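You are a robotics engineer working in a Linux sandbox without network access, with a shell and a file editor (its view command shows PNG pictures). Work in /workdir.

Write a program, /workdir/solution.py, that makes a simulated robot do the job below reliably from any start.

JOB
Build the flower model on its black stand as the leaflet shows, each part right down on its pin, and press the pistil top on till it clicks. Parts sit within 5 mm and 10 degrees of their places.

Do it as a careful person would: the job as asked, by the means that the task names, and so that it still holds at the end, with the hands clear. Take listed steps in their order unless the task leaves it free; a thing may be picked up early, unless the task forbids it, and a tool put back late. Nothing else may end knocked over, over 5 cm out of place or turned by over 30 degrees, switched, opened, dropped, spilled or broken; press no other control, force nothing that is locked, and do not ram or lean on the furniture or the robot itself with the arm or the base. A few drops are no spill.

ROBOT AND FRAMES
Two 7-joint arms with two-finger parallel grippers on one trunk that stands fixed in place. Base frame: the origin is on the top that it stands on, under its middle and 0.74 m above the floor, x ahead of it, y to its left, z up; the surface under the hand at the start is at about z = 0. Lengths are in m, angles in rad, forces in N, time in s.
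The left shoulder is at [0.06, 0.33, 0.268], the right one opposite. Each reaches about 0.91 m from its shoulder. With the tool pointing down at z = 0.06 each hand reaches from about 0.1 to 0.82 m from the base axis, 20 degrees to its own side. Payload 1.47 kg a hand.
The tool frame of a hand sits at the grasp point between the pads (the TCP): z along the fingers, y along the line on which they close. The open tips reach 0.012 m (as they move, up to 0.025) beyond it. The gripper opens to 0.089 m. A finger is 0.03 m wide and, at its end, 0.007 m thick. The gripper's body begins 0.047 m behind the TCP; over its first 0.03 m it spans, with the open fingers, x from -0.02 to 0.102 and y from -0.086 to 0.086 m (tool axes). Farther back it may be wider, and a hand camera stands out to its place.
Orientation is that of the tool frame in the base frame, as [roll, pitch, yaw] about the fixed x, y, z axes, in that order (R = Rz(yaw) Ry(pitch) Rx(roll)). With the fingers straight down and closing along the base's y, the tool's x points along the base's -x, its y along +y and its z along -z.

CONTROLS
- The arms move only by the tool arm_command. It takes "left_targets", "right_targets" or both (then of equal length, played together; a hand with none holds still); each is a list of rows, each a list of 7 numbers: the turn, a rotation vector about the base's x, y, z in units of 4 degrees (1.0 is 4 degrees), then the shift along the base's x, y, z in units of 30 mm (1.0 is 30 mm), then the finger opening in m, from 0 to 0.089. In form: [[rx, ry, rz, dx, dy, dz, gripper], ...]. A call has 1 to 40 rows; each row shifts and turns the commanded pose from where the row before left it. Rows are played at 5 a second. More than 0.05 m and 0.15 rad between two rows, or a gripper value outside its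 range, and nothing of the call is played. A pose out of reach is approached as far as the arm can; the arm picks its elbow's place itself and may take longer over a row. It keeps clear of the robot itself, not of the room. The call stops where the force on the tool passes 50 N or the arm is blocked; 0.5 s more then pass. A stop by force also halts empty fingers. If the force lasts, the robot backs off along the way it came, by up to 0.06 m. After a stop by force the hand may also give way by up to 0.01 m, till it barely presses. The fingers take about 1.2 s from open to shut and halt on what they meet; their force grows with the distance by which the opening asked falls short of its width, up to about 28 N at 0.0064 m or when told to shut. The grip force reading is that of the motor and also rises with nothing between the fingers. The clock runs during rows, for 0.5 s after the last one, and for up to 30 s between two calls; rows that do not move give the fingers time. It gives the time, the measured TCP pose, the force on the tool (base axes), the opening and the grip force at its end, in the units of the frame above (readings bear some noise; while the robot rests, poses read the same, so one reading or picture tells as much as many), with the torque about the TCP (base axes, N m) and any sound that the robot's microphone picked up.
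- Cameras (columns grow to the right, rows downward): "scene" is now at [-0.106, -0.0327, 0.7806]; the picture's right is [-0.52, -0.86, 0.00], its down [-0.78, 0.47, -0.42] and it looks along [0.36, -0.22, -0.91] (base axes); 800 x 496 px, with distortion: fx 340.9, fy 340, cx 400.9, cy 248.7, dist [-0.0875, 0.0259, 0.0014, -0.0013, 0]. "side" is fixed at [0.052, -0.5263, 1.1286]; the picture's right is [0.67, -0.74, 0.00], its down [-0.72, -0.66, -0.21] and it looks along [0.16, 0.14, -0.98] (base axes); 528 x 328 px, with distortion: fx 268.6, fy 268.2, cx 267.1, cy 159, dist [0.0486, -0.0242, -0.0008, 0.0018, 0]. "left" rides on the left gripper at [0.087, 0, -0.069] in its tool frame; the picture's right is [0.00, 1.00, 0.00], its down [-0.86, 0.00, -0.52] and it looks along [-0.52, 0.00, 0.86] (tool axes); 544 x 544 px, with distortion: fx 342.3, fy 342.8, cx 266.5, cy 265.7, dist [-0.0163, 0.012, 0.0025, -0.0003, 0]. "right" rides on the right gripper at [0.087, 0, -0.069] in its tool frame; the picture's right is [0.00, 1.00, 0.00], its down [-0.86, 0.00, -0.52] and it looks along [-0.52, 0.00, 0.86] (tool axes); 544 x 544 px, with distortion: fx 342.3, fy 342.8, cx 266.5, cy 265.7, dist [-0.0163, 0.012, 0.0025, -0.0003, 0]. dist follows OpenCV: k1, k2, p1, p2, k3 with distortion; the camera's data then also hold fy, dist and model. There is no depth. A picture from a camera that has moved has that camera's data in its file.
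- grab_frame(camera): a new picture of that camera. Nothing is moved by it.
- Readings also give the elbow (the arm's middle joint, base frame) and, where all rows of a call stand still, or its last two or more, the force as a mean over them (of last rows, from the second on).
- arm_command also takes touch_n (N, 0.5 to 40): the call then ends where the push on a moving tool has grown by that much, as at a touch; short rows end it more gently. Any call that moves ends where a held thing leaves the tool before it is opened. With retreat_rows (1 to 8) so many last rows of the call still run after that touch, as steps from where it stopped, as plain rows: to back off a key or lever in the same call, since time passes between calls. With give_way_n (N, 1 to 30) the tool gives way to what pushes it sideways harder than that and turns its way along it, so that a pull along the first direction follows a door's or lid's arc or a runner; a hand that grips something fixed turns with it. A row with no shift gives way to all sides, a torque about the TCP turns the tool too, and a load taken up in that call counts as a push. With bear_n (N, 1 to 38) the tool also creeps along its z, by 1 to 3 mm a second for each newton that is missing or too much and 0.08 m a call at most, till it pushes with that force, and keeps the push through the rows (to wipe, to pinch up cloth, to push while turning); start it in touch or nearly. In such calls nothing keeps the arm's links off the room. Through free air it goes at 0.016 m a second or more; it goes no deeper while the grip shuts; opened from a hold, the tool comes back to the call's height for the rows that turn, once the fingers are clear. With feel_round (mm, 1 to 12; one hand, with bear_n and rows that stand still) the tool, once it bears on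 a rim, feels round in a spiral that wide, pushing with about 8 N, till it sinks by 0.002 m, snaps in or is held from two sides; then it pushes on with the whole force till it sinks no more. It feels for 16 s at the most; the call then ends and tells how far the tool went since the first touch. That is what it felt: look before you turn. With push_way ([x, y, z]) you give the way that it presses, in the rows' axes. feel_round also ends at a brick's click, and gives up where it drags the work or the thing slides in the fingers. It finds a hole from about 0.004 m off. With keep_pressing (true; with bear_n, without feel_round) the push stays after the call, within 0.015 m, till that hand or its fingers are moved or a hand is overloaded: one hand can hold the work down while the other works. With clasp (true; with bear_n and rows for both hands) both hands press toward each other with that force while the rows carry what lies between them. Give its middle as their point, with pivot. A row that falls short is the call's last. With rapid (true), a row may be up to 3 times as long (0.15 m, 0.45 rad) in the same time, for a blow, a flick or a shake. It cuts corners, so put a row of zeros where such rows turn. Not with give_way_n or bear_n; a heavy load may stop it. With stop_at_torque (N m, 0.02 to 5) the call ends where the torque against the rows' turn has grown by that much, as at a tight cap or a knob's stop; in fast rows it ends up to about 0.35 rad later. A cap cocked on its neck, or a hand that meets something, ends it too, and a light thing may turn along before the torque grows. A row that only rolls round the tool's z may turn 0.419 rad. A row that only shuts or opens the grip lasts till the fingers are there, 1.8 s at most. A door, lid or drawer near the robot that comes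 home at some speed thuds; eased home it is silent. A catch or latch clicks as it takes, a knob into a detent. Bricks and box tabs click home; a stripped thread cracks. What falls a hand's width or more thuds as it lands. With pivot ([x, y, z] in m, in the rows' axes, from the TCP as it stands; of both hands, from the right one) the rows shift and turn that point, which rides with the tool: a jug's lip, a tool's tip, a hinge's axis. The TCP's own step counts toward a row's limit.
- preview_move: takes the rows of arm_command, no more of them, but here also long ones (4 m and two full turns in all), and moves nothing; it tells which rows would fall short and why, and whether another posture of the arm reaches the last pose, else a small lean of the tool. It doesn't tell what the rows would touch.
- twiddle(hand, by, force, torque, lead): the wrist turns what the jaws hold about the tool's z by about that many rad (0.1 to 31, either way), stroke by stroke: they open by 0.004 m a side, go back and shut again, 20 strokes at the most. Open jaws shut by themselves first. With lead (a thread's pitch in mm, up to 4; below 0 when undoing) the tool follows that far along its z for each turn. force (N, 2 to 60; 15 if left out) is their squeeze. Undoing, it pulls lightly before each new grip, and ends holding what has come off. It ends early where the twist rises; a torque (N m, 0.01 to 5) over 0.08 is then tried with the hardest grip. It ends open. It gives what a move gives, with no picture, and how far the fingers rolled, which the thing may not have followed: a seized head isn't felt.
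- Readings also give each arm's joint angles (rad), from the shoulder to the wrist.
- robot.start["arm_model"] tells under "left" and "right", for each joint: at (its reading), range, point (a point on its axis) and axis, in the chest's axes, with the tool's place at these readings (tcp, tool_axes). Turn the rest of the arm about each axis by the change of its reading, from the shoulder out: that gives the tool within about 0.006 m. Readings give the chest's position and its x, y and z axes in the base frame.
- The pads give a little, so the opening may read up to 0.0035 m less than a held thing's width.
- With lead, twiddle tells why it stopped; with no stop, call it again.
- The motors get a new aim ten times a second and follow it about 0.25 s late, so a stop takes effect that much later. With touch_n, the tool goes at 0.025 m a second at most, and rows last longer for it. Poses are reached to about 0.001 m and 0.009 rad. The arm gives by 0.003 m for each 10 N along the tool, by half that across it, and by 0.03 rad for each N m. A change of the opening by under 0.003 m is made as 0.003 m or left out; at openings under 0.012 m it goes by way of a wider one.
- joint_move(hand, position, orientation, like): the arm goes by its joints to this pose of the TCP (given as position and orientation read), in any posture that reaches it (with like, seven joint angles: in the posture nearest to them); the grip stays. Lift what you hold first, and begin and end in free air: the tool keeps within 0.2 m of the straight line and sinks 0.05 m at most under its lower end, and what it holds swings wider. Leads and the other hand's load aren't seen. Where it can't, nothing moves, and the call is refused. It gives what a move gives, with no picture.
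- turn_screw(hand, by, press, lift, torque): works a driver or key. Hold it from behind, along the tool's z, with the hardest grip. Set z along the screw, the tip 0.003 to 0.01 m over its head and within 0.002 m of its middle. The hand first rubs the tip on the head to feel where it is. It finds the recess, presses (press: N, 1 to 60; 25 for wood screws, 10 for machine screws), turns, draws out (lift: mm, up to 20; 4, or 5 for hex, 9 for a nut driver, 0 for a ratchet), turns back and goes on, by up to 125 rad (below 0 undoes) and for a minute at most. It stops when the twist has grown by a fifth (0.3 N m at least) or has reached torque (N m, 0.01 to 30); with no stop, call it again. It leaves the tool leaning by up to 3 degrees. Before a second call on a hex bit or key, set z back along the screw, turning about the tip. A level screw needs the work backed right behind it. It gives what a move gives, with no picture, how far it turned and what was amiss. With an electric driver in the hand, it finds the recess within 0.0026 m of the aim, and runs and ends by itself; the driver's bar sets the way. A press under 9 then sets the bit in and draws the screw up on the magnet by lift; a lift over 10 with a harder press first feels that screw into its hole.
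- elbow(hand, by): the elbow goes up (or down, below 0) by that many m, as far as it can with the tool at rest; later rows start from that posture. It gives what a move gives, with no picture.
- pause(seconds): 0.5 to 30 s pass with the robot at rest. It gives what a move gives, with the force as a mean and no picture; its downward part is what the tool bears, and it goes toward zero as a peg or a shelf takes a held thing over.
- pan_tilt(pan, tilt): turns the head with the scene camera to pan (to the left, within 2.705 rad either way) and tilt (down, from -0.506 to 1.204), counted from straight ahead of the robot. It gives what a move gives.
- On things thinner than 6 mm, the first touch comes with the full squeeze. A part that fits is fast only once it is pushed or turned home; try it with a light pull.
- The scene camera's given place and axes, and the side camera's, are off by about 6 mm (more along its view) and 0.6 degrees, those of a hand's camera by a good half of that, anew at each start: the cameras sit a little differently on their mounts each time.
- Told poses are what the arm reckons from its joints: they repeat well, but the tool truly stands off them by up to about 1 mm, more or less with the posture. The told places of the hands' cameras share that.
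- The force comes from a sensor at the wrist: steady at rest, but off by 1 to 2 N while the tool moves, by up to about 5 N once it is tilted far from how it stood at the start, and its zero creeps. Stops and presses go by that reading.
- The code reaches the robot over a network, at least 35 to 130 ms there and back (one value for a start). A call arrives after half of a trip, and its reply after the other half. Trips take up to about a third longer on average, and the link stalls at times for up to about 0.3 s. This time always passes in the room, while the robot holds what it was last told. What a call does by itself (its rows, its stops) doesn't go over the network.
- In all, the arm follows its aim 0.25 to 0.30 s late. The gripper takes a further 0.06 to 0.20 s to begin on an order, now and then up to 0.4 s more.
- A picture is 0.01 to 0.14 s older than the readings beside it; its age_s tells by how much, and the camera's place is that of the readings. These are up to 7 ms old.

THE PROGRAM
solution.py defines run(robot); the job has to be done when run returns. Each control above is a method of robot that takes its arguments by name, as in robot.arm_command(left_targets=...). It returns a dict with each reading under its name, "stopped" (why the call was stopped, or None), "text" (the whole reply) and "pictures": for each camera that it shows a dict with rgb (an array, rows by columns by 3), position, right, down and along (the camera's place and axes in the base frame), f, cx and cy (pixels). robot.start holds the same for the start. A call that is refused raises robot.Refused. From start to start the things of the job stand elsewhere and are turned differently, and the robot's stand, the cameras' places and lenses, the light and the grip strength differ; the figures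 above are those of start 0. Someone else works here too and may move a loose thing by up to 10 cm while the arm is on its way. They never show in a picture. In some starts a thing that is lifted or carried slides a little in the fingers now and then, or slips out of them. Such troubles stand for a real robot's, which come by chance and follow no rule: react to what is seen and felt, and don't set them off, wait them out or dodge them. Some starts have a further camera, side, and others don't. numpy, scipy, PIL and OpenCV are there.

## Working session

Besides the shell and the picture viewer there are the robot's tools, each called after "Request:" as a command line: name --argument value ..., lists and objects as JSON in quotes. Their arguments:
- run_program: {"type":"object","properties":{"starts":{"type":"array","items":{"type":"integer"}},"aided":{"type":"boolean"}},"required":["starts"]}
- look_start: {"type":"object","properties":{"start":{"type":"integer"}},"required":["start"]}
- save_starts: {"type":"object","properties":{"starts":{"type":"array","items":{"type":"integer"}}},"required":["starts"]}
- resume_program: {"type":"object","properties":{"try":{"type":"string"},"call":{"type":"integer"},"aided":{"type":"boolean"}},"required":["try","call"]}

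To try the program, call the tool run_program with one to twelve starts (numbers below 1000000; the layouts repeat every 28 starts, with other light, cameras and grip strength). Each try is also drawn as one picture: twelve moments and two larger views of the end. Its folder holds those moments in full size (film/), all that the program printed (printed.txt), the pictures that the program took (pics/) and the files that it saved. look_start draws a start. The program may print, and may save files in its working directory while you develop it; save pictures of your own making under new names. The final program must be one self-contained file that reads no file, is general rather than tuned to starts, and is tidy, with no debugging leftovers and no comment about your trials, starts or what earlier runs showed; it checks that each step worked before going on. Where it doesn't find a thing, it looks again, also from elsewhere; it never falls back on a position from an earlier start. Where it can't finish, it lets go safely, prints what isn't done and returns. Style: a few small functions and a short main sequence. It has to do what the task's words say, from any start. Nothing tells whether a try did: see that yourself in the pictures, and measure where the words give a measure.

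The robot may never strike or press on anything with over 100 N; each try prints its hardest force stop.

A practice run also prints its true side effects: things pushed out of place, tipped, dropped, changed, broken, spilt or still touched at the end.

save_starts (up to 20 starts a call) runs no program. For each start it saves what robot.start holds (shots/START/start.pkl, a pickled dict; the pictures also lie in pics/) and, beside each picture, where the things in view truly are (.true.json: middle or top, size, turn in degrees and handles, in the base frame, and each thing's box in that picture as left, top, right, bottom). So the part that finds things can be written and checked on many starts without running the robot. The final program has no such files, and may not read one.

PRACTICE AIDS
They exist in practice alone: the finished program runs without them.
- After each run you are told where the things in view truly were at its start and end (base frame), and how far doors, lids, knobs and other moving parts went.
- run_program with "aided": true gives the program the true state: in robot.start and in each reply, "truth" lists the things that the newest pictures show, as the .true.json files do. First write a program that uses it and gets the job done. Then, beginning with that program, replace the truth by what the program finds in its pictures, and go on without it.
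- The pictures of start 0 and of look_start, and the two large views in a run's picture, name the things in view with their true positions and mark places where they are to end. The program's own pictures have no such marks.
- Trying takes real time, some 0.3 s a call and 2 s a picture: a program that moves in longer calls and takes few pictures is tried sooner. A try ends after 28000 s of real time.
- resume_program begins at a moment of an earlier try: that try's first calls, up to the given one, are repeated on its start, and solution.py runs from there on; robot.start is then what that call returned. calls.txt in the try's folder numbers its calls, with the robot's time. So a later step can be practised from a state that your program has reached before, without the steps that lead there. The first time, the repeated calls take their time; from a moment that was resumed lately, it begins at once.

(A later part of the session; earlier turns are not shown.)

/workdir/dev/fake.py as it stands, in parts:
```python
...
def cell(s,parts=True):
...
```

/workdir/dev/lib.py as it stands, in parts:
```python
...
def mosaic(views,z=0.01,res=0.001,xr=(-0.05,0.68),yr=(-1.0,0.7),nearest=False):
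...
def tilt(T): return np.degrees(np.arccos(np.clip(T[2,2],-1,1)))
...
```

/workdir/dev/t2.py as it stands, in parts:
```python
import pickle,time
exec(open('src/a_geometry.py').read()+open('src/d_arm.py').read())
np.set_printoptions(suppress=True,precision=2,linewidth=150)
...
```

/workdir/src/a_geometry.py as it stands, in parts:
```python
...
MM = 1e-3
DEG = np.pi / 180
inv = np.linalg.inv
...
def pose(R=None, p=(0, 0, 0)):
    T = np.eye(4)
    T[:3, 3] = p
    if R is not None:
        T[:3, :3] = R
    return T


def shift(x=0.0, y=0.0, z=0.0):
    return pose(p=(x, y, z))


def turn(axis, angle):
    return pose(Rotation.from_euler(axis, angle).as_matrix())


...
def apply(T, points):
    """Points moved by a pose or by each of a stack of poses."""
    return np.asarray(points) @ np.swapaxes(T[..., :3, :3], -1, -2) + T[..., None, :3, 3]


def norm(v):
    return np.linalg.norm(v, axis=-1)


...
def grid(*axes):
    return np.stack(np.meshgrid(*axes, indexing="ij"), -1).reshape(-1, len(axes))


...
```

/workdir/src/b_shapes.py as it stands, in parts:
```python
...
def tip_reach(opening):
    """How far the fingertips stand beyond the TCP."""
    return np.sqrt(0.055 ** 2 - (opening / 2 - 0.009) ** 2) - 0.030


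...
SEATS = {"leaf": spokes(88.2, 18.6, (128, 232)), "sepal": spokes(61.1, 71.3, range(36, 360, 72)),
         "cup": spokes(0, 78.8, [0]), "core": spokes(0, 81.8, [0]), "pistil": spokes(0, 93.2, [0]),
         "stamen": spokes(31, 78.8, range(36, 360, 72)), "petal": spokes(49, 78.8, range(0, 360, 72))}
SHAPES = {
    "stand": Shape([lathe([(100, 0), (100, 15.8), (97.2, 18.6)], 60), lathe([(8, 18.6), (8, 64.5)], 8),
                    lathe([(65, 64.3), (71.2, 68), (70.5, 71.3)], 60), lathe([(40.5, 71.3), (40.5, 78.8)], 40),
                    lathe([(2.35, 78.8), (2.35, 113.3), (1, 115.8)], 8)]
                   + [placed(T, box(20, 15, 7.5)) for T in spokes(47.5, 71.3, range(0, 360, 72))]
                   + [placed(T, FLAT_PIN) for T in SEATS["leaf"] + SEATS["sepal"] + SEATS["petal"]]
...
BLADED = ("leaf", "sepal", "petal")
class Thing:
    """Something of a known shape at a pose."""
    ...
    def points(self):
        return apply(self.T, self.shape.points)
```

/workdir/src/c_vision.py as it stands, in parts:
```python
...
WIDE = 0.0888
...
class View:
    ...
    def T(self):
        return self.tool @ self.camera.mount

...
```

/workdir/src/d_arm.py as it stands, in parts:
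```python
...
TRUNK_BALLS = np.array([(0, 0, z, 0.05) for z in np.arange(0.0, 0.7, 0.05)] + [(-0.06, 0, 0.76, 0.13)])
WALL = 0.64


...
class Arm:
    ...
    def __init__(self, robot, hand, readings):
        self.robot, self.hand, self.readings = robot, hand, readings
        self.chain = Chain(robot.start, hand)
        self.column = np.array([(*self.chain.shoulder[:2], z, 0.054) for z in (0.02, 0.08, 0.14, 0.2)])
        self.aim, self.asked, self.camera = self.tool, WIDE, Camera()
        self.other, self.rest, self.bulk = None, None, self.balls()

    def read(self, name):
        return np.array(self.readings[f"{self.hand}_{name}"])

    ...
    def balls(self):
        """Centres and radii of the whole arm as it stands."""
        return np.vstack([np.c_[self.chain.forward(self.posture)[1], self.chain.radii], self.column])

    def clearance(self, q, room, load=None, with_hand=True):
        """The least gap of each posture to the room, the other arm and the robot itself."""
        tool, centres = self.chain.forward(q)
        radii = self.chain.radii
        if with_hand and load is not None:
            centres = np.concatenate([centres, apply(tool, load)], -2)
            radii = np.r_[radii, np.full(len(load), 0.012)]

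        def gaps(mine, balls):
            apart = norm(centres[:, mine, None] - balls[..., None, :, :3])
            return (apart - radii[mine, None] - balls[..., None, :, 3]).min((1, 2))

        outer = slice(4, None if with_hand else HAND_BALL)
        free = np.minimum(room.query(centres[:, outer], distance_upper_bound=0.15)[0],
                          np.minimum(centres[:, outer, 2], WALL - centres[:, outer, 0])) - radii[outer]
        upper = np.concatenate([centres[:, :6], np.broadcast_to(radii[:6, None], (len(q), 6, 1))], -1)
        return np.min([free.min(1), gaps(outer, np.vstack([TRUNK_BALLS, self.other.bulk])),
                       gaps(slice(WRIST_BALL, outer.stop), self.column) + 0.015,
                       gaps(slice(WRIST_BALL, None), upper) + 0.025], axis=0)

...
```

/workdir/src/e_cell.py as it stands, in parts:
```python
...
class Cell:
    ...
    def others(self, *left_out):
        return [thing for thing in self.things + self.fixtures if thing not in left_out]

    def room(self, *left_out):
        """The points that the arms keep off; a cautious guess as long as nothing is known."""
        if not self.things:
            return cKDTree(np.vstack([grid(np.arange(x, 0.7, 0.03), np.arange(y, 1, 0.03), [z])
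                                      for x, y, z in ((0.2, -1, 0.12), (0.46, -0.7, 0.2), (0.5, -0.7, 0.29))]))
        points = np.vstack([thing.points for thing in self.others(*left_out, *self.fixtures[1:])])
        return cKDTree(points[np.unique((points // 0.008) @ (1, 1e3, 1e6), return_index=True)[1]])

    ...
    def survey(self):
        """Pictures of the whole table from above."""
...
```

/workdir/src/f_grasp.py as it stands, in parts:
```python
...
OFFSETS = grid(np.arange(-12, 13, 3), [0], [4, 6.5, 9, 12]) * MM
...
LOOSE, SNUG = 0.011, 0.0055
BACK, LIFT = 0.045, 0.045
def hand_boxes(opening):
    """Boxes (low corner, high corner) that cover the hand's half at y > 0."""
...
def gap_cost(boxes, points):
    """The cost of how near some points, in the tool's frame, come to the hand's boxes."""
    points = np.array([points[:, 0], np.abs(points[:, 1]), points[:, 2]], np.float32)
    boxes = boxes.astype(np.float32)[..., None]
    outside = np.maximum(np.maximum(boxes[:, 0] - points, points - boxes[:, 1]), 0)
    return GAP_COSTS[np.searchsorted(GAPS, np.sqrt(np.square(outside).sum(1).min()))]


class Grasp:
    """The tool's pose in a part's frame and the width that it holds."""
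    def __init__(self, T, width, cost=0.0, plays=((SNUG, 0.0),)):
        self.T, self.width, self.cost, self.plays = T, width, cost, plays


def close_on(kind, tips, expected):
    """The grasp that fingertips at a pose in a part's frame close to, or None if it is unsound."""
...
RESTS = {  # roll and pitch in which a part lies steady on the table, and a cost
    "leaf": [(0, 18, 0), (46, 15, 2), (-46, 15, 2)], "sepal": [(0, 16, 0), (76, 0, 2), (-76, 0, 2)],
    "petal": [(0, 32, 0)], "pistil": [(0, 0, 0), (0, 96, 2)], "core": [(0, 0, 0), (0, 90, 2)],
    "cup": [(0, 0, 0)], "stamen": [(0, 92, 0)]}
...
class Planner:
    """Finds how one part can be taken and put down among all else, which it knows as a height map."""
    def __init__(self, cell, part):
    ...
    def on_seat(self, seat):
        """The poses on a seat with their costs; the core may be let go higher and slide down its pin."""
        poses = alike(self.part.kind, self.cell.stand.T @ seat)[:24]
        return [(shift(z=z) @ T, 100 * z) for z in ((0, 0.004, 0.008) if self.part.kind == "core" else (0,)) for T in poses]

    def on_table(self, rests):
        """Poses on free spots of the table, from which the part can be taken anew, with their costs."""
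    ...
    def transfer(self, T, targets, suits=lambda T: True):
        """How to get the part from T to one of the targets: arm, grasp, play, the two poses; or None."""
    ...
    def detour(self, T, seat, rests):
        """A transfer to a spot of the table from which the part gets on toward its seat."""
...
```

```bash
cd /workdir && cat src/f_grasp.py && cat dev/t13.py dev/t14.py dev/fake.py dev/xcommon.py dev/lib.py dev/build.sh
```

```text
# ---------------------------------------------------------------- grasps

ACROSS, ALONG = pose(), turn("z", np.pi / 2)
PINCHES = {  # a point between the pads, the width there (mm), the closing line's turn from the part's y, a cost
    "leaf": [((45, 0, 36), 45, ACROSS, 0), ((-1, 0, 18), 12.3, ACROSS, 0.2), ((0, 0, 6), 15.4, ALONG, 0.8)],
    "sepal": [((-1, 0, 18), 12.3, ACROSS, 0), ((26, 0, 31), 25, ACROSS, 0.3), ((28, 0, 17.5), 72, ALONG, 0.8),
              ((0, 0, 6), 15.5, ALONG, 0.8)],
    "petal": [((57, 0, 42), 78.5, turn("z", yaw * DEG), abs(yaw) / 80) for yaw in (0, -18, 18, -32, 32)]
    + [((-1, 0, 20), 12.5, ACROSS, 0.4)],
    "cup": [((0, 0, 14), 33, ACROSS, 0)],
    "core": [((0, 0, 21), 19.8, ACROSS, 0), ((0, 0, 12), 19.8, ACROSS, 0)],
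    "pistil": [((0, 0, 66), 19, ACROSS, 0), ((0, 0, 1), 33, ACROSS, 1)],
    "stamen": [((0, 0, 57), 14.8, ACROSS, 0), ((0, 0, 9), 11.8, ACROSS, 1)]}
OFFSETS = grid(np.arange(-12, 13, 3), [0], [4, 6.5, 9, 12]) * MM
GAPS, GAP_COSTS = np.array([1, 2, 3, 5]) * MM, np.array([np.inf, 1.5, 0.6, 0.2, 0])
LOOSE, SNUG = 0.011, 0.0055
BACK, LIFT = 0.045, 0.045


def hand_boxes(opening):
    """Boxes (low corner, high corner) that cover the hand's half at y > 0."""
    y, z = opening / 2 / MM, tip_reach(opening) / MM
    return MM * np.array([
        (-15, y, z - 41, 15, y + 7, z), (-9, y + 7, z - 45, 9, y + 14.5, z - 6),
        (-17, y + 1, z - 60, 17, y + 31, z - 37), (-11, 0, -90, 11, 60 + 0.63 * y, z - 57),
        (-26, 0, -100, 34, 57, -43), (-44, 0, -260, 44, 55, -100), (-60, 0, -128, 0, 21, -82),
        (70, 0, -105, 119, 20, -56), (30, 0, -140, 95, 20, -82)]).reshape(-1, 2, 3)


@cache
def hand_skin(width, opening):
    """Points on all that the hand sweeps as it comes in at one opening and closes to a width."""
    both, points = np.array([hand_boxes(width), hand_boxes(opening)]), []
    for low, high, step in zip(both[:, :, 0].min(0), both[:, :, 1].max(0), (3, 4, 7, 7, 9, 12, 9, 9, 12)):
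        low = low - (0, 0, BACK)
        inside = grid(*[np.linspace(a, b, 2 + int((b - a) / MM / step)) for a, b in zip(low, high)])
        points.append(inside[((inside == low) | (inside == high)).any(1) & (inside[:, 2] > low[2])])
    points = np.vstack(points)
    return np.vstack([points, points * (1, -1, 1)]).astype(np.float32)


def gap_cost(boxes, points):
    """The cost of how near some points, in the tool's frame, come to the hand's boxes."""
    points = np.array([points[:, 0], np.abs(points[:, 1]), points[:, 2]], np.float32)
    boxes = boxes.astype(np.float32)[..., None]
    outside = np.maximum(np.maximum(boxes[:, 0] - points, points - boxes[:, 1]), 0)
    return GAP_COSTS[np.searchsorted(GAPS, np.sqrt(np.square(outside).sum(1).min()))]


class Grasp:
    """The tool's pose in a part's frame and the width that it holds."""

    def __init__(self, T, width, cost=0.0, plays=((SNUG, 0.0),)):
        self.T, self.width, self.cost, self.plays = T, width, cost, plays


def close_on(kind, tips, expected):
    """The grasp that fingertips at a pose in a part's frame close to, or None if it is unsound."""
    points = SHAPES[kind].points
    x, y, z = apply(inv(tips), points).T
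    inside = np.minimum(np.minimum(0.015 - np.abs(x), 0.036 + z), -z)
    between = inside > -0.0012
    low, high = y[between].min(initial=1), y[between].max(initial=-1)
    width = high - low
    if abs(width - expected) > 0.0015:
        return None
    sides = [between & (np.abs(y - end) < 0.0005) for end in (low, high)]
    margin = min(inside[side].max() for side in sides)
    skew = norm(np.c_[x, z][sides[0], None] - np.c_[x, z][sides[1]]).min() / width
    T = tips @ shift(0, (low + high) / 2, -tip_reach(width))
    points, sweep = apply(inv(T), points), [(0, 0, -BACK), (0, 0, 0)]
    if margin < 0.0028 or skew > 0.25 or np.isinf(gap_cost(hand_boxes(width)[1:], points)):
        return None
    plays = [(play, gap_cost(hand_boxes(min(width + play, WIDE)) + sweep, points)) for play in (LOOSE, SNUG)]
    return Grasp(T, width, 1.5 * max(0, 1 - margin / 0.011) ** 2, plays)


@cache
def grasp_options(kind):
    """Fingertip poses around a part's pinches, their costs, and a function that closes on one of them."""
    tips, costs, widths = [], [], []
    for (point, width, line, cost), lean, flip in product(PINCHES[kind], range(-96, 97, 12), (0, np.pi)):
        base = pose(p=np.array(point) * MM) @ line @ turn("y", np.pi + lean * DEG) @ turn("z", flip)
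        unseen = 0.25 * base[0, 0] * (kind in BLADED)
        tips += [base @ pose(p=offset) for offset in OFFSETS]
        costs += list(cost + unseen + 15 * np.abs(OFFSETS[:, 0]) + 25 * (0.012 - OFFSETS[:, 2]))
        widths += [width * MM] * len(OFFSETS)
    return np.array(tips), np.array(costs), cache(lambda i: close_on(kind, tips[i], widths[i]))


# ---------------------------------------------------------------- planning

RESTS = {  # roll and pitch in which a part lies steady on the table, and a cost
    "leaf": [(0, 18, 0), (46, 15, 2), (-46, 15, 2)], "sepal": [(0, 16, 0), (76, 0, 2), (-76, 0, 2)],
    "petal": [(0, 32, 0)], "pistil": [(0, 0, 0), (0, 96, 2)], "core": [(0, 0, 0), (0, 90, 2)],
    "cup": [(0, 0, 0)], "stamen": [(0, 92, 0)]}


def cheapest(entries, *stages):
    """Best-first search: each stage turns an item into further items at further costs."""
    order = count()
    heap = [(cost, next(order), 0, item) for cost, item in entries]
    heapify(heap)
    while heap:
        cost, _, stage, item = heappop(heap)
        if stage == len(stages):
            return item
        for more, further in stages[stage](*item):
            if more < np.inf:
                heappush(heap, (cost + more, next(order), stage + 1, further))
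    return None


def alike(kind, T):
    """The poses that a part's symmetry makes the same; for a lying one, those with y level."""
    if kind in BLADED:
        return [T]
    if abs(T[2, 2]) > 0.9:
        poses = [T @ turn("z", yaw * DEG) for yaw in range(0, 360, 15)]
    else:
        poses = [T @ turn("z", np.arctan2(T[2, 1], T[2, 0]) + yaw) for yaw in (0, np.pi)]
    if kind == "core":
        poses += [each @ shift(z=2 * SHAPES[kind].centre[2]) @ turn("y", np.pi) for each in poses]
    return poses


class Planner:
    """Finds how one part can be taken and put down among all else, which it knows as a height map."""

    def __init__(self, cell, part):
        self.cell, self.part, self.room = cell, part, cell.room(part)
        self.corner, self.size = np.float32([-0.3, -1.2]), (1100, 2200)
        points = np.vstack([thing.points for thing in cell.others(part)])
        heights = np.zeros(self.size, np.float32)
        np.maximum.at(heights.ravel(), self.cells(points), points[:, 2].astype(np.float32))
        brushes = [cv2.getStructuringElement(cv2.MORPH_ELLIPSE, (round(2 * gap / MM) + 1,) * 2) for gap in GAPS]
        self.heights = [cv2.dilate(heights, brush).ravel() + gap for brush, gap in zip(brushes, GAPS.astype(np.float32))]

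    def cells(self, points):
        i, j = np.clip((points[:, :2] - self.corner) * 1000 + 0.5, 0, np.array(self.size) - 1).astype(int).T
        return i * self.size[1] + j

    def hand_cost(self, T, grasp, play):
        """The cost of the tightest spot as the hand takes the part at T or lets it go there."""
        skin = hand_skin(round(grasp.width, 3), round(min(grasp.width + play, WIDE), 3))
        points = apply((T @ grasp.T).astype(np.float32), skin)
        cells = self.cells(points)
        return GAP_COSTS[sum((heights[cells] < points[:, 2]).all() for heights in self.heights)]

    def access(self, arm, T, grasp, laden):
        """The cost of reaching T from free air, the posture to start from, and the step between the two."""
        tool = T @ grasp.T
        load = apply(inv(grasp.T), self.part.shape.samples[:40]) if laden else None
        away = unit(min(((tool - thing.T)[:3, 3] * (1, 1, 0) for thing in self.cell.fixtures), key=norm))
        ends = [tool @ shift(z=-BACK), shift(z=LIFT) @ tool][::-1 if laden else 1]
        for extra, step in enumerate([(0, 0, 0.065), 0.06 * away + (0, 0, 0.05), 0.09 * away + (0, 0, 0.015)]):
            out = pose(p=step)
            posture, cost = arm.postures([out @ ends[0], tool, out @ ends[1]], self.room, load)
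            if posture is not None:
                return 0.6 * cost + 0.3 * extra, posture, out
        return np.inf, None, None

    def on_seat(self, seat):
        """The poses on a seat with their costs; the core may be let go higher and slide down its pin."""
        poses = alike(self.part.kind, self.cell.stand.T @ seat)[:24]
        return [(shift(z=z) @ T, 100 * z) for z in ((0, 0.004, 0.008) if self.part.kind == "core" else (0,)) for T in poses]

    def on_table(self, rests):
        """Poses on free spots of the table, from which the part can be taken anew, with their costs."""
        shape, spots = self.part.shape, grid(np.arange(0.1, 0.58, 0.02), np.arange(-0.85, 0.55, 0.02))
        free = cKDTree(self.room.data[:, :2]).query(spots)[0] - shape.radius
        near = norm(spots[:, None] - [thing.T[:2, 3] for thing in self.cell.fixtures]).min(1)
        costs = (norm(spots - self.cell.stand.T[:2, 3]) + 20 * np.maximum(0.06 - free, 0)
                 + 8 * np.maximum(0.24 - near, 0) + np.where(free > 0.015, 0, np.inf))
        poses = []
        for _ in range(6):
            spot, cost = spots[costs.argmin()], costs.min()
            costs[norm(spots - spot) < 0.15] = np.inf
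            for (roll, pitch, more), yaw, drop in product(rests, range(0, 360, 45), (0, 0.004)):
                R = turn("z", yaw * DEG) @ turn("y", pitch * DEG) @ turn("x", roll * DEG)
                centre, lowest = apply(R, [shape.centre])[0], apply(R, shape.vertices)[:, 2].min()
                poses.append((shift(*(spot - centre[:2]), drop - lowest) @ R, cost + more + 400 * drop))
        return poses

    def transfer(self, T, targets, suits=lambda T: True):
        """How to get the part from T to one of the targets: arm, grasp, play, the two poses; or None."""
        sources, ends = alike(self.part.kind, T), [T for T, _ in targets]
        tips, costs, closed = grasp_options(self.part.kind)
        taking, setting = lean_costs(sources, tips), lean_costs(ends, tips) + [cost for _, cost in targets]
        least, reach = setting.min(1), {}
        totals = taking + (costs + least)[:, None]

        def reach_cost(arm, i, T, laden):
            key = arm, i // len(OFFSETS), id(T), laden
            if key not in reach:
                reach[key] = self.access(arm, T, closed(i), laden)[0] - 1
            return reach[key]

        @cache
        def free_ends(i):
            found = ((setting[i, m] + self.hand_cost(ends[m], closed(i), SNUG) - least[i], m)
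                     for m in setting[i].argsort() if setting[i, m] < np.inf)
            return list(islice((each for each in found if each[0] < np.inf), 24))

        def takes(i, k):
            if closed(i) is None:
                return []
            cost, play = min((cost + self.hand_cost(sources[k], closed(i), play), play) for play, cost in closed(i).plays)
            return [(closed(i).cost + cost - 0.7, (i, k, play))]

        def comes(i, k, play):
            return [(reach_cost(arm, i, sources[k], False), (arm, i, k, play)) for arm in self.cell.arms if free_ends(i)]

        def sets(arm, i, k, play):
            return [(cost - 0.3, (arm, i, k, play, m)) for cost, m in free_ends(i)]

        def goes(arm, i, k, play, m):
            return [(reach_cost(arm, i, ends[m], True), (arm, closed(i), play, sources[k], m))]

        def holds(arm, grasp, play, source, m):
            sure = self.access(arm, source, grasp, False)[0] + self.access(arm, ends[m], grasp, True)[0] < np.inf
            return [(-9, (arm, grasp, play, source, ends[m]))] if sure and suitable(m) else []

        suitable = cache(lambda m: suits(ends[m]))
        return cheapest([(totals[i, k], (i, k)) for i, k in np.argwhere(totals < np.inf)], takes, comes, sets, goes, holds)

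    def detour(self, T, seat, rests):
        """A transfer to a spot of the table from which the part gets on toward its seat."""
        steadiest = RESTS[self.part.kind][:1]
        onward = len(rests) > 1

        def suits(T):
            return self.transfer(T, self.on_seat(seat)) or onward and self.detour(T, seat, steadiest)

        return self.transfer(T, self.on_table(rests), suits)


def lean_costs(poses, tips):
    """The cost of the hand's lean, for each fingertip pose on a part at each of its poses."""
    up = np.einsum("kj,ijl->lik", np.array(poses)[:, 2], tips)
    lowest = up[3] - 0.015 * np.abs(up[0]) - 0.012 * np.abs(up[1])
    return np.where((up[2] < 0.2) & (lowest > 0) & (np.abs(up[1]) < 0.85), 3.4 * (1 + up[2]), np.inf)
from fake import *
def desc(plan):
    arm,g,play,T,To=plan
    tip=g.T@shift(z=tip_reach(g.width))
    return f"{arm.hand[0]} w{g.width/MM:.0f}+{play/MM:.0f} tip{np.round(tip[:3,3]/MM).astype(int).tolist()} lean {180-tilt(T@g.T):.0f}/{180-tilt(To@g.T):.0f}"
only=os.environ.get('ONLY','').split()
for s in map(int,sys.argv[1:]):
    c=cell(s); print('layout',s,flush=True); t0=time.time()
    for kind,seats in SEATS.items():
        left=[t for t in c.things if t.kind==kind]
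        for seat in seats:
            if only and kind not in only: left.pop(0).T=c.stand.T@seat; continue
            for step in range(4):
                t=time.time(); plan=None
                for part in left:
                    P=Planner(c,part); plan=P.transfer(part.T,P.on_seat(seat))
                    if plan: break
                if plan:
                    if step or time.time()-t>3 or len(sys.argv)==2 or kind=='pistil': print(' ',kind,c.things.index(part),desc(plan),f'{time.time()-t:.1f}s',flush=True)
                    part.T=c.stand.T@seat; left.remove(part); break
                for part in left:
                    P=Planner(c,part); plan=P.detour(part.T,seat,RESTS[kind])
                    if plan: break
                if not plan: print('  FAIL',kind,[c.things.index(p) for p in left],f'{time.time()-t:.1f}s',flush=True); left[0].T=c.stand.T@seat; left.pop(0); break
                print('  DOWN',kind,c.things.index(part),desc(plan),plan[-1][:3,3].round(3),round(tilt(plan[-1])),f'{time.time()-t:.1f}s',flush=True); part.T=plan[-1]
    print('  time',round(time.time()-t0))
from fake import *
from collections import Counter
ims=[]
for a in sys.argv[1:]:
    s,n=map(int,a.split(':')); c=cell(s); part=c.things[n]; kind=part.kind
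    for t in c.things[5:]:
        if list(SEATS).index(t.kind)<list(SEATS).index(kind): t.T=c.stand.T@SEATS[t.kind][0]
    P=Planner(c,part); src=alike(kind,part.T); tips,costs,closed=grasp_options(kind)
    L=lean_costs(src,tips); C={}; reach={}
    for i,k in np.argwhere(np.isfinite(L)):
        g=closed(i)
        if not g: continue
        d=C.setdefault(round(g.width/MM),Counter()); d['sound']+=1
        if min(cc+P.hand_cost(src[k],g,pl) for pl,cc in g.plays)==np.inf: continue
        d['hand']+=1; key=(i//len(OFFSETS),k)
        if key not in reach: reach[key]=min(P.access(arm,src[k],g,False)[0] for arm in c.arms)
        if reach[key]<np.inf: d['reach']+=1; d['lean%d'%(round((180-tilt(g.T))/10)*10)]+=1
    print(a,kind,{w:dict(d) for w,d in C.items()})
    views,cams=survey(s); c=cell(s); ims+=show(c.things[n],views,[],1,300,a,0.13)
sheet(ims,5,'/workdir/my/m.png')
from lib import *
class Fake:
    class Refused(Exception): pass
    def __init__(s,n): s.start=pickle.load(open(f'/workdir/shots/{n}/start.pkl','rb'))
def cell(s,parts=True):
    c=Cell(Fake(s))
    for h,(m,w) in pickle.load(open(f'/workdir/my/cal{s}.pkl','rb')).items():
        a=c.arms[h=='right']; a.camera.mount,a.camera.wood=m,w
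    c.things=[Thing(*x) for f in ('furn','parts')[:1+parts] for x in pickle.load(open(f'/workdir/my/{f}{s}.pkl','rb'))]
    c.stand=c.things[0]
    room=c.room()
    for arm in c.arms[::-1]+c.arms:
        place=np.array([0.12,0.7*np.sign(arm.chain.shoulder[1]),0.38])
        q,_=min((arm.postures([pose(p=place)@pointing_down(h)],room) for h in np.arange(8)*np.pi/4),key=lambda f:f[1])
        if q is not None: arm.readings[arm.hand+'_joint angles']=q; arm.bulk=arm.balls()
    return c


import pickle, time
np.set_printoptions(suppress=True, precision=1, linewidth=170)
VERBOSE = 0
COUNT = [0]
_picture = Arm.picture
def _saved(self, name=None):
    v = _picture(self); COUNT[0] += 1
    pic = dict(rgb=v.rgb, dist=v.dist, f=v.focal[0], fy=v.focal[1], cx=v.middle[0], cy=v.middle[1])
    pic.update(zip(('right', 'down', 'along'), (v.tool @ MOUNT)[:3, :3].T))
    d = {k: x for k, x in self.readings.items() if k not in ('pictures', 'arm_model', 'text', 'truth')}
    d.update(pic=pic, hand=self.hand, mount=self.camera.mount, wood=self.camera.wood)
    pickle.dump(d, open(f'v{COUNT[0]:03d}{name or ""}.pkl', 'wb')); return v
Arm.picture = _saved
def cached(robot, s):
    c = Cell(robot)
    for h, (m, w) in pickle.load(open(f'/workdir/my/cal{s}.pkl', 'rb')).items():
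        a = c.arms[h == 'right']; a.camera.mount, a.camera.wood = m, w
    c.things = [Thing(*x) for f in ('furn', 'parts') for x in pickle.load(open(f'/workdir/my/{f}{s}.pkl', 'rb'))]
    c.stand = c.things[0]
    return c
def which(robot):
    for s in range(14):
        d = pickle.load(open(f'/workdir/shots/{s}/start.pkl', 'rb'))
        if np.allclose(d['pictures']['scene']['position'], robot.start['pictures']['scene']['position'], atol=2e-4): return s
def fmt(T): e = untwist(T); return f'{e[:3] / MM} {e[3:] / DEG}'
def tiltof(T): return np.degrees(np.arccos(np.clip(T[2, 2], -1, 1)))
def grasp(x, z, phi, flip, width):
    """tool in part frame; tip centre at x,z (mm); camera on -x side unless flip"""
    return shift(x * MM, 0, z * MM) @ turn('y', np.pi - phi * DEG) @ turn('z', np.pi * flip) @ shift(z=-tip_reach(width * MM))
def relook(c, arm, th, n=3):
    views = c.look(arm, th.centre, n, subject=[th])
    new = find_part(th.kind, views, apply(th.T, [th.shape.samples[~pale_samples(th.kind)].mean(0)])[0], c.others(th), [th.T])
    print(th.kind, 'worth', round(new.worth, 2), 'moved', (new.centre - th.centre) / MM, 'tilt', round(tiltof(new.T), 1), 'low', round(new.points[:, 2].min() / MM, 1))
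    th.T = new.T
def approach(c, arm, T, opening, back=0.07):
    q, cost = arm.postures([T @ shift(z=-back), T], c.room())
    if q is None: raise Trouble('no posture')
    arm.travel(q, c.room()); arm.move(T @ shift(z=-back), opening); arm.move(T @ shift(z=-0.02))
    return arm.move(T, touch_n=6)
def state(arm): return f"open {arm.read('opening') / MM:.1f} grip {float(arm.read('grip_force')):.0f} F {arm.read('ft_force')} stop {str(arm.readings.get('stopped'))[:18]}"
def inhand(arm, kind, G, name=None, spread=(0.003, 0.001, 0.002, 0.03, 0.15, 0.05)):
    """G: tool in part frame; returns refit G"""
    v = arm.picture(name); s = Sight([v]); fr = v.tool @ shift(z=0.02)
    Ts = [s.fit(SHAPES[kind], fr @ turn('y', a * DEG) @ inv(fr) @ v.tool @ inv(G), (6, 4, 2, 1.5), spread, fr) for a in (-12, -6, 0, 6, 12)]
    T = max(Ts, key=lambda T: s.support(SHAPES[kind], T))
    print('  inhand', name, round(s.support(SHAPES[kind], T), 2), 'block moved (part frame)', fmt(G @ inv(v.tool) @ T), state(arm))
    return inv(T) @ v.tool
"""loads src/*.py into this module + helpers for offline work"""
import glob,pickle,json,time,sys,os
for _f in sorted(glob.glob('/workdir/src/[a-z]_*.py')): exec(compile(open(_f).read(),_f,'exec'))
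np.set_printoptions(suppress=True,precision=2,linewidth=160)
def loadview(f,cams,hand=None):
    d=pickle.load(open(f,'rb')); h=hand or d.get('hand','right')
    v=View(cams[h],d['pic'],d[h+'_position'],d[h+'_opening']); v.name=f.split('/')[-1][:-4]; v.side=h; v.d=d; return v
def survey(s):
    d=glob.glob(f'/workdir/runs/01[01]_start{s}')[0]; cams={'left':Camera(),'right':Camera()}
    c=f'/workdir/my/cal{s}.pkl'
    if os.path.exists(c):
        for h,(m,w) in pickle.load(open(c,'rb')).items(): cams[h].mount,cams[h].wood=m,w
    views=[loadview(f,cams) for f in sorted(glob.glob(d+'/survey_*.pkl'))]
    if not os.path.exists(c):
        for h in cams: cams[h].calibrate([v for v in views if v.side==h])
        pickle.dump({h:(k.mount,k.wood) for h,k in cams.items()},open(c,'wb'))
    return views,cams
def mosaic(views,z=0.01,res=0.001,xr=(-0.05,0.68),yr=(-1.0,0.7),nearest=False):
    xs=np.arange(xr[1],xr[0],-res); ys=np.arange(yr[1],yr[0],-res); P=grid(xs,ys,[z]); st=[];ds=[]
    for v in views:
        uv=v.project(P); ok=sample(v.free,uv)>0
        c=sample(v.rgb,uv).astype(np.float32); c[~ok]=np.nan; st.append(c.astype(np.float16)); ds.append(np.where(ok,norm(P[:,:2]-v.T[:2,3]),9))
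    if nearest: m=np.array(st)[np.argmin(ds,0),np.arange(len(P))]
    else:
        import warnings; warnings.simplefilter('ignore'); m=np.nanmean(np.array(st,np.float32),0)
    return np.nan_to_num(m).reshape(len(xs),len(ys),3).astype(np.uint8)[...,::-1].copy()
def sheet(ims,cols,out):
    H=max(i.shape[0] for i in ims);W=max(i.shape[1] for i in ims); rows=(len(ims)+cols-1)//cols
    m=np.zeros((rows*H,cols*W,3),np.uint8)
    for k,i in enumerate(ims): m[k//cols*H:k//cols*H+i.shape[0],k%cols*W:k%cols*W+i.shape[1]]=i
    cv2.imwrite(out,m)
def crop(v,p,r,size=240,pts=(),label=None):
    X=apply(inv(v.T),[p]); uv=v.pixels(X)[0]; R=r/X[0,2]*342
    M=np.array([[-2*R/size,0,uv[0]+R],[0,-2*R/size,uv[1]+R]])
    im=cv2.warpAffine(v.rgb[:,:,::-1].copy(),M,(size,size),flags=cv2.INTER_CUBIC|cv2.WARP_INVERSE_MAP).copy()
    for k,q in enumerate(pts):
        for a in (uv+R-q)*size/(2*R): cv2.circle(im,tuple((a*16).round().astype(int)),12,[(255,255,0),(255,0,255),(0,0,255)][k%3],-1,cv2.LINE_AA,4)
    cv2.putText(im,label or getattr(v,'name',''),(3,12),0,0.42,(255,0,0),1); return im
def truth(s):
    return json.load(open(f'/workdir/shots/{s}/pics/000_scene.true.json'))
def show(thing,views,others=(),n=3,size=200,label=None,r=None):
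    s=Sight(best_views(views,thing.centre,n),others)
    return [crop(v,thing.centre,r or thing.shape.radius*1.15+0.005,size,[v.outline(thing.shape,thing.T,c)[1]],label) for v,c in zip(s.views,s.covers)]
def tilt(T): return np.degrees(np.arccos(np.clip(T[2,2],-1,1)))
def yaw(T): return np.degrees(np.arctan2(T[1,0]-T[0,1],T[0,0]+T[1,1]))
VERBOSE=0
#!/bin/bash
cd /workdir; cat src/[a-z]_*.py "$@" > solution.py
```

```bash
cd /workdir && cat > dev/t15.py <<'E'
from fake import *
ims=[]
for s in range(14):
    views,cams=survey(s); c=cell(s)
    m=mosaic(views,0.0,0.004,(0.3,0.84),(-1.0,0.3),True)
    g=m.astype(float); wood=(g[...,2]>1.35*g[...,0])&(g[...,2]>90)
    prof=wood.mean(1); xs=np.arange(0.84,0.3,-0.004)
    edge=xs[np.argmax(prof>0.2)]
    far=max(t.points[:,0].max() for t in c.things[5:])
    print(s,'edge %.3f stand %.3f %.3f far part %.3f leaflet %.3f top %.3f'%(edge,*c.stand.T[:2,3],far,c.things[3].T[0,3],c.things[3].points[:,0].max()))
E
OMP_NUM_THREADS=1 python dev/t15.py; grep -n "sound" -r runs/*/calls.txt | head -3; ls runs | tail -5; ls runs/014_start5 | head -20
```

```text
0 edge 0.728 stand 0.369 -0.257 far part 0.484 leaflet 0.509 top 0.663
1 edge 0.728 stand 0.317 -0.123 far part 0.520 leaflet 0.509 top 0.660
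2 edge 0.728 stand 0.314 -0.260 far part 0.481 leaflet 0.507 top 0.665
3 edge 0.728 stand 0.325 -0.436 far part 0.599 leaflet 0.488 top 0.641
4 edge 0.728 stand 0.343 -0.042 far part 0.521 leaflet 0.506 top 0.658
5 edge 0.724 stand 0.301 -0.089 far part 0.548 leaflet 0.521 top 0.672
6 edge 0.680 stand 0.309 -0.392 far part 0.499 leaflet 0.468 top 0.621
7 edge 0.728 stand 0.333 -0.254 far part 0.604 leaflet 0.514 top 0.670
8 edge 0.688 stand 0.220 -0.107 far part 0.556 leaflet 0.438 top 0.602
9 edge 0.732 stand 0.347 -0.192 far part 0.526 leaflet 0.494 top 0.655
10 edge 0.780 stand 0.246 0.013 far part 0.558 leaflet 0.517 top 0.669
11 edge 0.728 stand 0.337 -0.225 far part 0.596 leaflet 0.492 top 0.645
12 edge 0.724 stand 0.317 0.050 far part 0.453 leaflet 0.514 top 0.666
13 edge 0.728 stand 0.315 0.040 far part 0.504 leaflet 0.498 top 0.653
012_start12
013_start11
013_start12
014_start3
014_start5
calls.txt
film
film.png
pics
printed.txt
solution.py
v001.pkl
v002.pkl
v003.pkl
v004_grip.pkl
v005_lift.pkl
v006_shaken.pkl
v007_press1.5.pkl
v008_press3.pkl
v009_up.pkl
v010_ins0.011.pkl
v011_ins0.0.pkl
v012.pkl
v013.pkl
v014.pkl
```

```bash
cd /workdir && python - <<'E'
import re
p='src/f_grasp.py'; s=open(p).read()
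a=s.index('ACROSS, ALONG ='); b=s.index('OFFSETS = grid')
s=s[:a]+'''def rim_pinches(x, half_width, z, slope):
    """Pads on the two faces of a blade, from either rim."""
    return [((x, side * half_width, z), turn("y", -slope * DEG) @ turn("x", -side * np.pi / 2), 1.5) for side in (1, -1)]


ACROSS, ALONG = pose(), turn("z", np.pi / 2)
CORNER_PINCHES = [((-4, 0, 10.5), turn("x", roll * DEG), 2) for roll in (-90, -60, -46, 46, 60, 90)]
PINCHES = {  # a point between the pads (mm), the closing line's turn from the part's y, a cost
    "leaf": [((45, 0, 36), ACROSS, 0), ((-1, 0, 18), ACROSS, 0.2), ((0, 0, 6), ALONG, 0.8),
             *rim_pinches(48, 22, 36, 4), *CORNER_PINCHES],
    "sepal": [((-1, 0, 18), ACROSS, 0), ((26, 0, 31), ACROSS, 0.3), ((28, 0, 17.5), ALONG, 0.8), ((0, 0, 6), ALONG, 0.8),
              *rim_pinches(30, 12, 29, 0), *CORNER_PINCHES],
    "petal": [((57, 0, 42), turn("z", yaw * DEG), abs(yaw) / 80) for yaw in (0, -18, 18, -32, 32)]
    + [((-1, 0, 20), ACROSS, 0.4), *rim_pinches(56, 39, 43.5, 22)],
    "cup": [((0, 0, 14), ACROSS, 0)],
    "core": [((0, 0, 21), ACROSS, 0), ((0, 0, 12), ACROSS, 0), ((0, 0, 12), turn("x", np.pi / 2), 1)],
    "pistil": [((0, 0, 66), ACROSS, 0), ((0, 0, 1), ACROSS, 1), ((0, 0, 42), ACROSS, 1)],
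    "stamen": [((0, 0, 57), ACROSS, 0), ((0, 0, 9), ACROSS, 1), ((0, 0, 32), ACROSS, 1)]}
'''+s[b:]
a=s.index('def close_on'); b=s.index('# ---------------------------------------------------------------- planning')
s=s[:a]+'''def close_on(kind, tips):
    """The grasp that fingertips at a pose in a part's frame close to, or None if it is unsound."""
    points = SHAPES[kind].points
    x, y, z = apply(inv(tips), points).T
    inside = np.minimum(np.minimum(0.015 - np.abs(x), 0.036 + z), -z)
    between = inside > -0.0012
    low, high = y[between].min(initial=1), y[between].max(initial=-1)
    width = high - low
    if not 0.002 < width < WIDE - SNUG:
        return None
    sides = [between & (np.abs(y - end) < 0.0005) for end in (low, high)]
    margin = min(inside[side].max() for side in sides)
    skew = norm(np.c_[x, z][sides[0], None] - np.c_[x, z][sides[1]]).min() / width
    if kind in BLADED and width < 0.009:
        margin, skew = inside.max() - 0.004, 0
    T = tips @ shift(0, (low + high) / 2, -tip_reach(width))
    points, sweep = apply(inv(T), points), [(0, 0, -BACK), (0, 0, 0)]
    if margin < 0.0028 or skew > 0.25 or np.isinf(gap_cost(hand_boxes(width)[1:], points)):
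        return None
    plays = [(play, gap_cost(hand_boxes(min(width + play, WIDE)) + sweep, points)) for play in (LOOSE, SNUG)]
    return Grasp(T, width, 1.5 * max(0, 1 - margin / 0.011) ** 2, plays)


@cache
def grasp_options(kind):
    """Fingertip poses around a part's pinches, their costs, and a function that closes on one of them."""
    tips, costs = [], []
    for (point, line, cost), lean, flip in product(PINCHES[kind], range(-96, 97, 12), (0, np.pi)):
        base = pose(p=np.array(point) * MM) @ line @ turn("y", np.pi + lean * DEG) @ turn("z", flip)
        unseen = 0.25 * base[0, 0] * (kind in BLADED)
        tips += [base @ pose(p=offset) for offset in OFFSETS]
        costs += list(cost + unseen + 15 * np.abs(OFFSETS[:, 0]) + 25 * (0.012 - OFFSETS[:, 2]))
    return np.array(tips), np.array(costs), cache(lambda i: close_on(kind, tips[i]))


'''+s[b:]
s=s.replace(" & (np.abs(up[1]) < 0.85)","")
a=s.index('    def detour'); b=s.index('def lean_costs')
s=s[:a]+'''    def detour(self, T, seat):
        """A transfer to a pose on the table from which the part goes straight to its seat."""
        steady = self.on_table(RESTS[self.part.kind][:1])
        return self.transfer(T, steady, lambda T: self.transfer(T, self.on_seat(seat)))

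    def aside(self, T):
        """A transfer to any free spot."""
        return self.transfer(T, self.on_table(RESTS[self.part.kind]))


'''+s[b:]
s=s.replace('''        shape, spots = self.part.shape, grid(np.arange(0.1, 0.58, 0.02), np.arange(-0.85, 0.55, 0.02))
        free = cKDTree(self.room.data[:, :2]).query(spots)[0] - shape.radius
''','''        shape, spots = self.part.shape, grid(np.arange(0.04, 0.57, 0.02), self.cell.stand.T[1, 3] + np.arange(-0.4, 0.45, 0.02))
        taken = np.vstack([self.room.data, self.part.points] + [thing.points for thing in self.cell.flower()])
        free = cKDTree(taken[:, :2]).query(spots)[0] - shape.radius
''')
s=s.replace('''"stamen": [(0, 92, 0)]}''','''"stamen": [(0, 92, 0), (0, 0, 0)]}''')
s=s.replace('''    def __init__(self, cell, part):
        self.cell, self.part, self.room = cell, part, cell.room(part)''','''    def __init__(self, cell, part, ghosts=()):
        self.cell, self.part, self.room = cell, part, cell.room(part)''')
s=s.replace("for thing in cell.others(part)])","for thing in [*cell.others(part), *ghosts]])")
open(p,'w').write(s)
p='src/e_cell.py'; s=open(p).read()
s=s.replace('''    def room(self''','''    def flower(self):
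        """All parts as they are to sit in the end."""
        return [Thing(kind, self.stand.T @ seat) for kind, seats in SEATS.items() for seat in seats]

    def room(self''')
open(p,'w').write(s)
p='src/d_arm.py'; s=open(p).read()
s=s.replace("WALL = 0.64\n","").replace("WALL - centres","self.wall - centres").replace("self.other, self.rest, self.bulk = None, None, self.balls()","self.other, self.rest, self.bulk, self.wall = None, None, self.balls(), 0.64")
open(p,'w').write(s)
p='dev/fake.py'; s=open(p).read()
s=s.replace("    room=c.room()\n","    room=c.room()\n    for a in c.arms: a.wall=c.things[3].points[:,0].max()+0.055\n")
open(p,'w').write(s)
E
cat > dev/t13.py <<'E'
from fake import *
def desc(plan):
    arm,g,play,T,To=plan
    tip=g.T@shift(z=tip_reach(g.width))
    return f"{arm.hand[0]} w{g.width/MM:.0f}+{play/MM:.0f} tip{np.round(tip[:3,3]/MM).astype(int).tolist()} lean {180-tilt(T@g.T):.0f}/{180-tilt(To@g.T):.0f}"
only=os.environ.get('ONLY','').split()
for s in map(int,sys.argv[1:]):
    c=cell(s); print('layout',s,flush=True); t0=time.time()
    for kind,seats in SEATS.items():
        left=[t for t in c.things if t.kind==kind]
        for seat in seats:
            if only and kind not in only: left.pop(0).T=c.stand.T@seat; continue
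            for step in range(4):
                t=time.time(); plan=None
                for how in ('direct','detour','aside'):
                    for part in left:
                        P=Planner(c,part); plan=P.transfer(part.T,P.on_seat(seat)) if how=='direct' else P.detour(part.T,seat) if how=='detour' else P.aside(part.T)
                        if plan: break
                    if plan: break
                if plan and how=='direct':
                    if time.time()-t>6 or len(sys.argv)==2: print(' ',kind,c.things.index(part),desc(plan),f'{time.time()-t:.1f}s',flush=True)
                    part.T=c.stand.T@seat; left.remove(part); break
                if not plan or step==3: print('  FAIL',kind,[c.things.index(p) for p in left],f'{time.time()-t:.1f}s',flush=True); left[0].T=c.stand.T@seat; left.pop(0); break
                print(' ',how,kind,c.things.index(part),round(tilt(part.T)),desc(plan),plan[-1][:2,3].round(2),round(tilt(plan[-1])),f'{time.time()-t:.1f}s',flush=True); part.T=plan[-1]
    print('  time',round(time.time()-t0))
E
cd dev; export OMP_NUM_THREADS=1; (timeout 560 python t13.py 1 2 3 6 > ../my/o1.txt 2>&1 &) ; timeout 560 python t13.py 8 9 11 > ../my/o2.txt 2>&1; sleep 20; cat ../my/o1.txt ../my/o2.txt
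```

```text
layout 1
  detour leaf 15 49 l w12+11 tip[-6, 0, 13] lean 45/6 [0.52 0.16] 18 5.8s
  detour leaf 18 49 r w12+6 tip[-14, 0, 17] lean 54/30 [0.59 0.31] 18 2.4s
  aside sepal 21 77 r w9+11 tip[36, 6, 28] lean 13/14 [0.59 0.14] 76 5.4s
  aside pistil 22 98 r w33+11 tip[12, 0, 2] lean 2/0 [0.53 0.18] 96 6.2s
  FAIL petal [9] 12.0s
  time 42
layout 2
  aside leaf 22 77 r w5+11 tip[51, 10, 36] lean 18/44 [ 0.6  -0.59] 48 24.0s
  aside leaf 22 48 r w24+11 tip[-16, -5, 6] lean 15/15 [-0.   -0.65] 48 23.7s
  detour leaf 22 48 r w12+11 tip[-9, 0, 12] lean 45/6 [ 0.52 -0.58] 18 2.2s
  sepal 18 r w12+11 tip[-7, 0, 9] lean 17/0 6.0s
  FAIL sepal [17] 9.3s
  cup 23 r w33+11 tip[4, 0, 8] lean 24/24 7.1s
  detour petal 6 32 r w13+11 tip[-1, 0, 5] lean 4/4 [ 0.01 -0.58] 32 1.3s
  time 88
layout 3
  detour leaf 20 49 l w12+11 tip[-14, 0, 17] lean 54/30 [ 0.59 -0.15] 18 2.4s
  aside sepal 22 74 r w72+11 tip[28, 5, 29] lean 10/8 [ 0.09 -0.59] 76 3.9s
  detour petal 8 38 r w79+11 tip[68, 0, 44] lean 10/16 [ 0.05 -0.58] 32 1.3s
  time 19
layout 6
  detour leaf 19 48 r w12+6 tip[-9, 0, 12] lean 45/6 [ 0.46 -0.07] 18 1.8s
  FAIL core [24] 3.9s
layout 8
  aside leaf 19 64 r w24+11 tip[-13, 3, 9] lean 4/20 [0.42 0.35] 48 31.0s
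  detour leaf 19 48 l w12+6 tip[-4, 0, 11] lean 46/18 [0.07 0.12] 18 4.4s
  aside leaf 20 48 l w24+11 tip[-11, 6, 5] lean 3/3 [0.42 0.32] 48 15.3s
  detour leaf 20 48 l w12+11 tip[-13, 0, 14] lean 48/18 [0.01 0.18] 18 2.3s
  detour petal 8 38 l w13+11 tip[-1, 0, 5] lean 2/4 [0.54 0.33] 32 1.6s
  time 66
layout 9
  aside leaf 16 40 r w24+11 tip[-16, 5, 6] lean 12/15 [ 0.02 -0.59] 48 15.5s
  detour leaf 16 48 r w12+6 tip[-5, 0, 12] lean 44/6 [ 0.52 -0.51] 18 3.4s
  aside leaf 20 46 l w24+11 tip[-11, 6, 5] lean 2/3 [0.52 0.25] 48 8.8s
  detour leaf 20 48 l w12+6 tip[-5, 0, 12] lean 44/6 [0.12 0.15] 18 2.3s
  aside core 24 90 r w24+11 tip[4, 0, 12] lean 6/6 [ 0.55 -0.37] 90 7.4s
  core 24 r w20+11 tip[-7, 0, 11] lean 54/36 10.0s
  detour petal 5 39 r w13+11 tip[-1, 0, 5] lean 4/4 [ 0.05 -0.57] 32 3.8s
  detour petal 9 30 r w13+11 tip[-7, 0, 6] lean 18/20 [ 0.05 -0.57] 32 2.4s
  time 63
layout 11
  detour leaf 19 47 r w12+11 tip[-12, 0, 12] lean 44/6 [0.44 0.1 ] 18 2.0s
  time 12
```

```bash
cd /workdir/dev; export OMP_NUM_THREADS=1; (ONLY="leaf sepal" timeout 400 python t13.py 0 > ../my/o1.txt 2>&1 &) ; python t14.py 6:24 2:17 1:9 1:22 2:22; sleep 60; cat ../my/o1.txt
```

```text
6:24 core {20: {'sound': 1536, 'hand': 354, 'reach': 354, 'lean100': 120, 'lean80': 136, 'lean70': 54, 'lean60': 32, 'lean50': 12}, 24: {'sound': 768}}
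2:17 sepal {12: {'sound': 344}, 25: {'sound': 2100}, 72: {'sound': 1578}, 7: {'sound': 110}, 5: {'sound': 70}, 9: {'sound': 50}, 4: {'sound': 2}, 6: {'sound': 58}, 8: {'sound': 132}, 21: {'sound': 598}, 24: {'sound': 624}}
1:9 petal {79: {'sound': 1058}, 78: {'sound': 3003, 'hand': 140, 'reach': 140, 'lean40': 33, 'lean20': 29, 'lean10': 32, 'lean0': 24, 'lean60': 3, 'lean50': 19}, 77: {'sound': 4}, 13: {'sound': 240}, 12: {'sound': 14}, 2: {'sound': 278}, 3: {'sound': 658}, 4: {'sound': 148}, 5: {'sound': 12}, 6: {'sound': 2}}
1:22 pistil {19: {'sound': 1482}, 33: {'sound': 768, 'hand': 268, 'reach': 268, 'lean100': 128, 'lean80': 80, 'lean70': 50, 'lean60': 10}, 18: {'sound': 44}, 8: {'sound': 40}}
2:22 leaf {45: {'sound': 1148}, 12: {'sound': 350}, 15: {'sound': 108, 'hand': 32, 'reach': 32, 'lean50': 4, 'lean60': 8, 'lean70': 12, 'lean80': 8}, 8: {'sound': 114, 'hand': 82, 'reach': 82, 'lean90': 82}, 4: {'sound': 122, 'hand': 97, 'reach': 97, 'lean90': 97}, 6: {'sound': 96, 'hand': 83, 'reach': 83, 'lean90': 83}, 5: {'sound': 154, 'hand': 141, 'reach': 141, 'lean90': 141}, 7: {'sound': 120, 'hand': 96, 'reach': 96, 'lean90': 96}, 3: {'sound': 2, 'hand': 1, 'reach': 1, 'lean90': 1}, 9: {'sound': 22, 'hand': 16, 'reach': 16, 'lean90': 16}, 21: {'sound': 262, 'hand': 6, 'reach': 6, 'lean90': 6}, 24: {'sound': 500, 'hand': 18, 'reach': 18, 'lean60': 16, 'lean70': 2}, 25: {'sound': 10}}
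layout 0
  leaf 15 r w45+11 tip[53, 0, 28] lean 13/12 0.2s
  aside leaf 18 50 r w24+11 tip[-11, 6, 5] lean 3/3 [0.52 0.15] 48 20.1s
  detour leaf 18 48 l w12+11 tip[-9, 0, 12] lean 45/6 [0.59 0.07] 18 2.5s
  leaf 18 r w45+11 tip[45, 0, 24] lean 18/0 0.1s
  sepal 16 r w25+11 tip[11, 0, 6] lean 4/0 0.2s
  sepal 17 r w12+11 tip[-10, 0, 9] lean 16/0 0.1s
  sepal 19 r w12+11 tip[-10, 0, 9] lean 18/0 0.1s
  sepal 22 r w12+11 tip[-6, 0, 13] lean 14/12 5.4s
  FAIL sepal [20] 7.5s
  time 36
```

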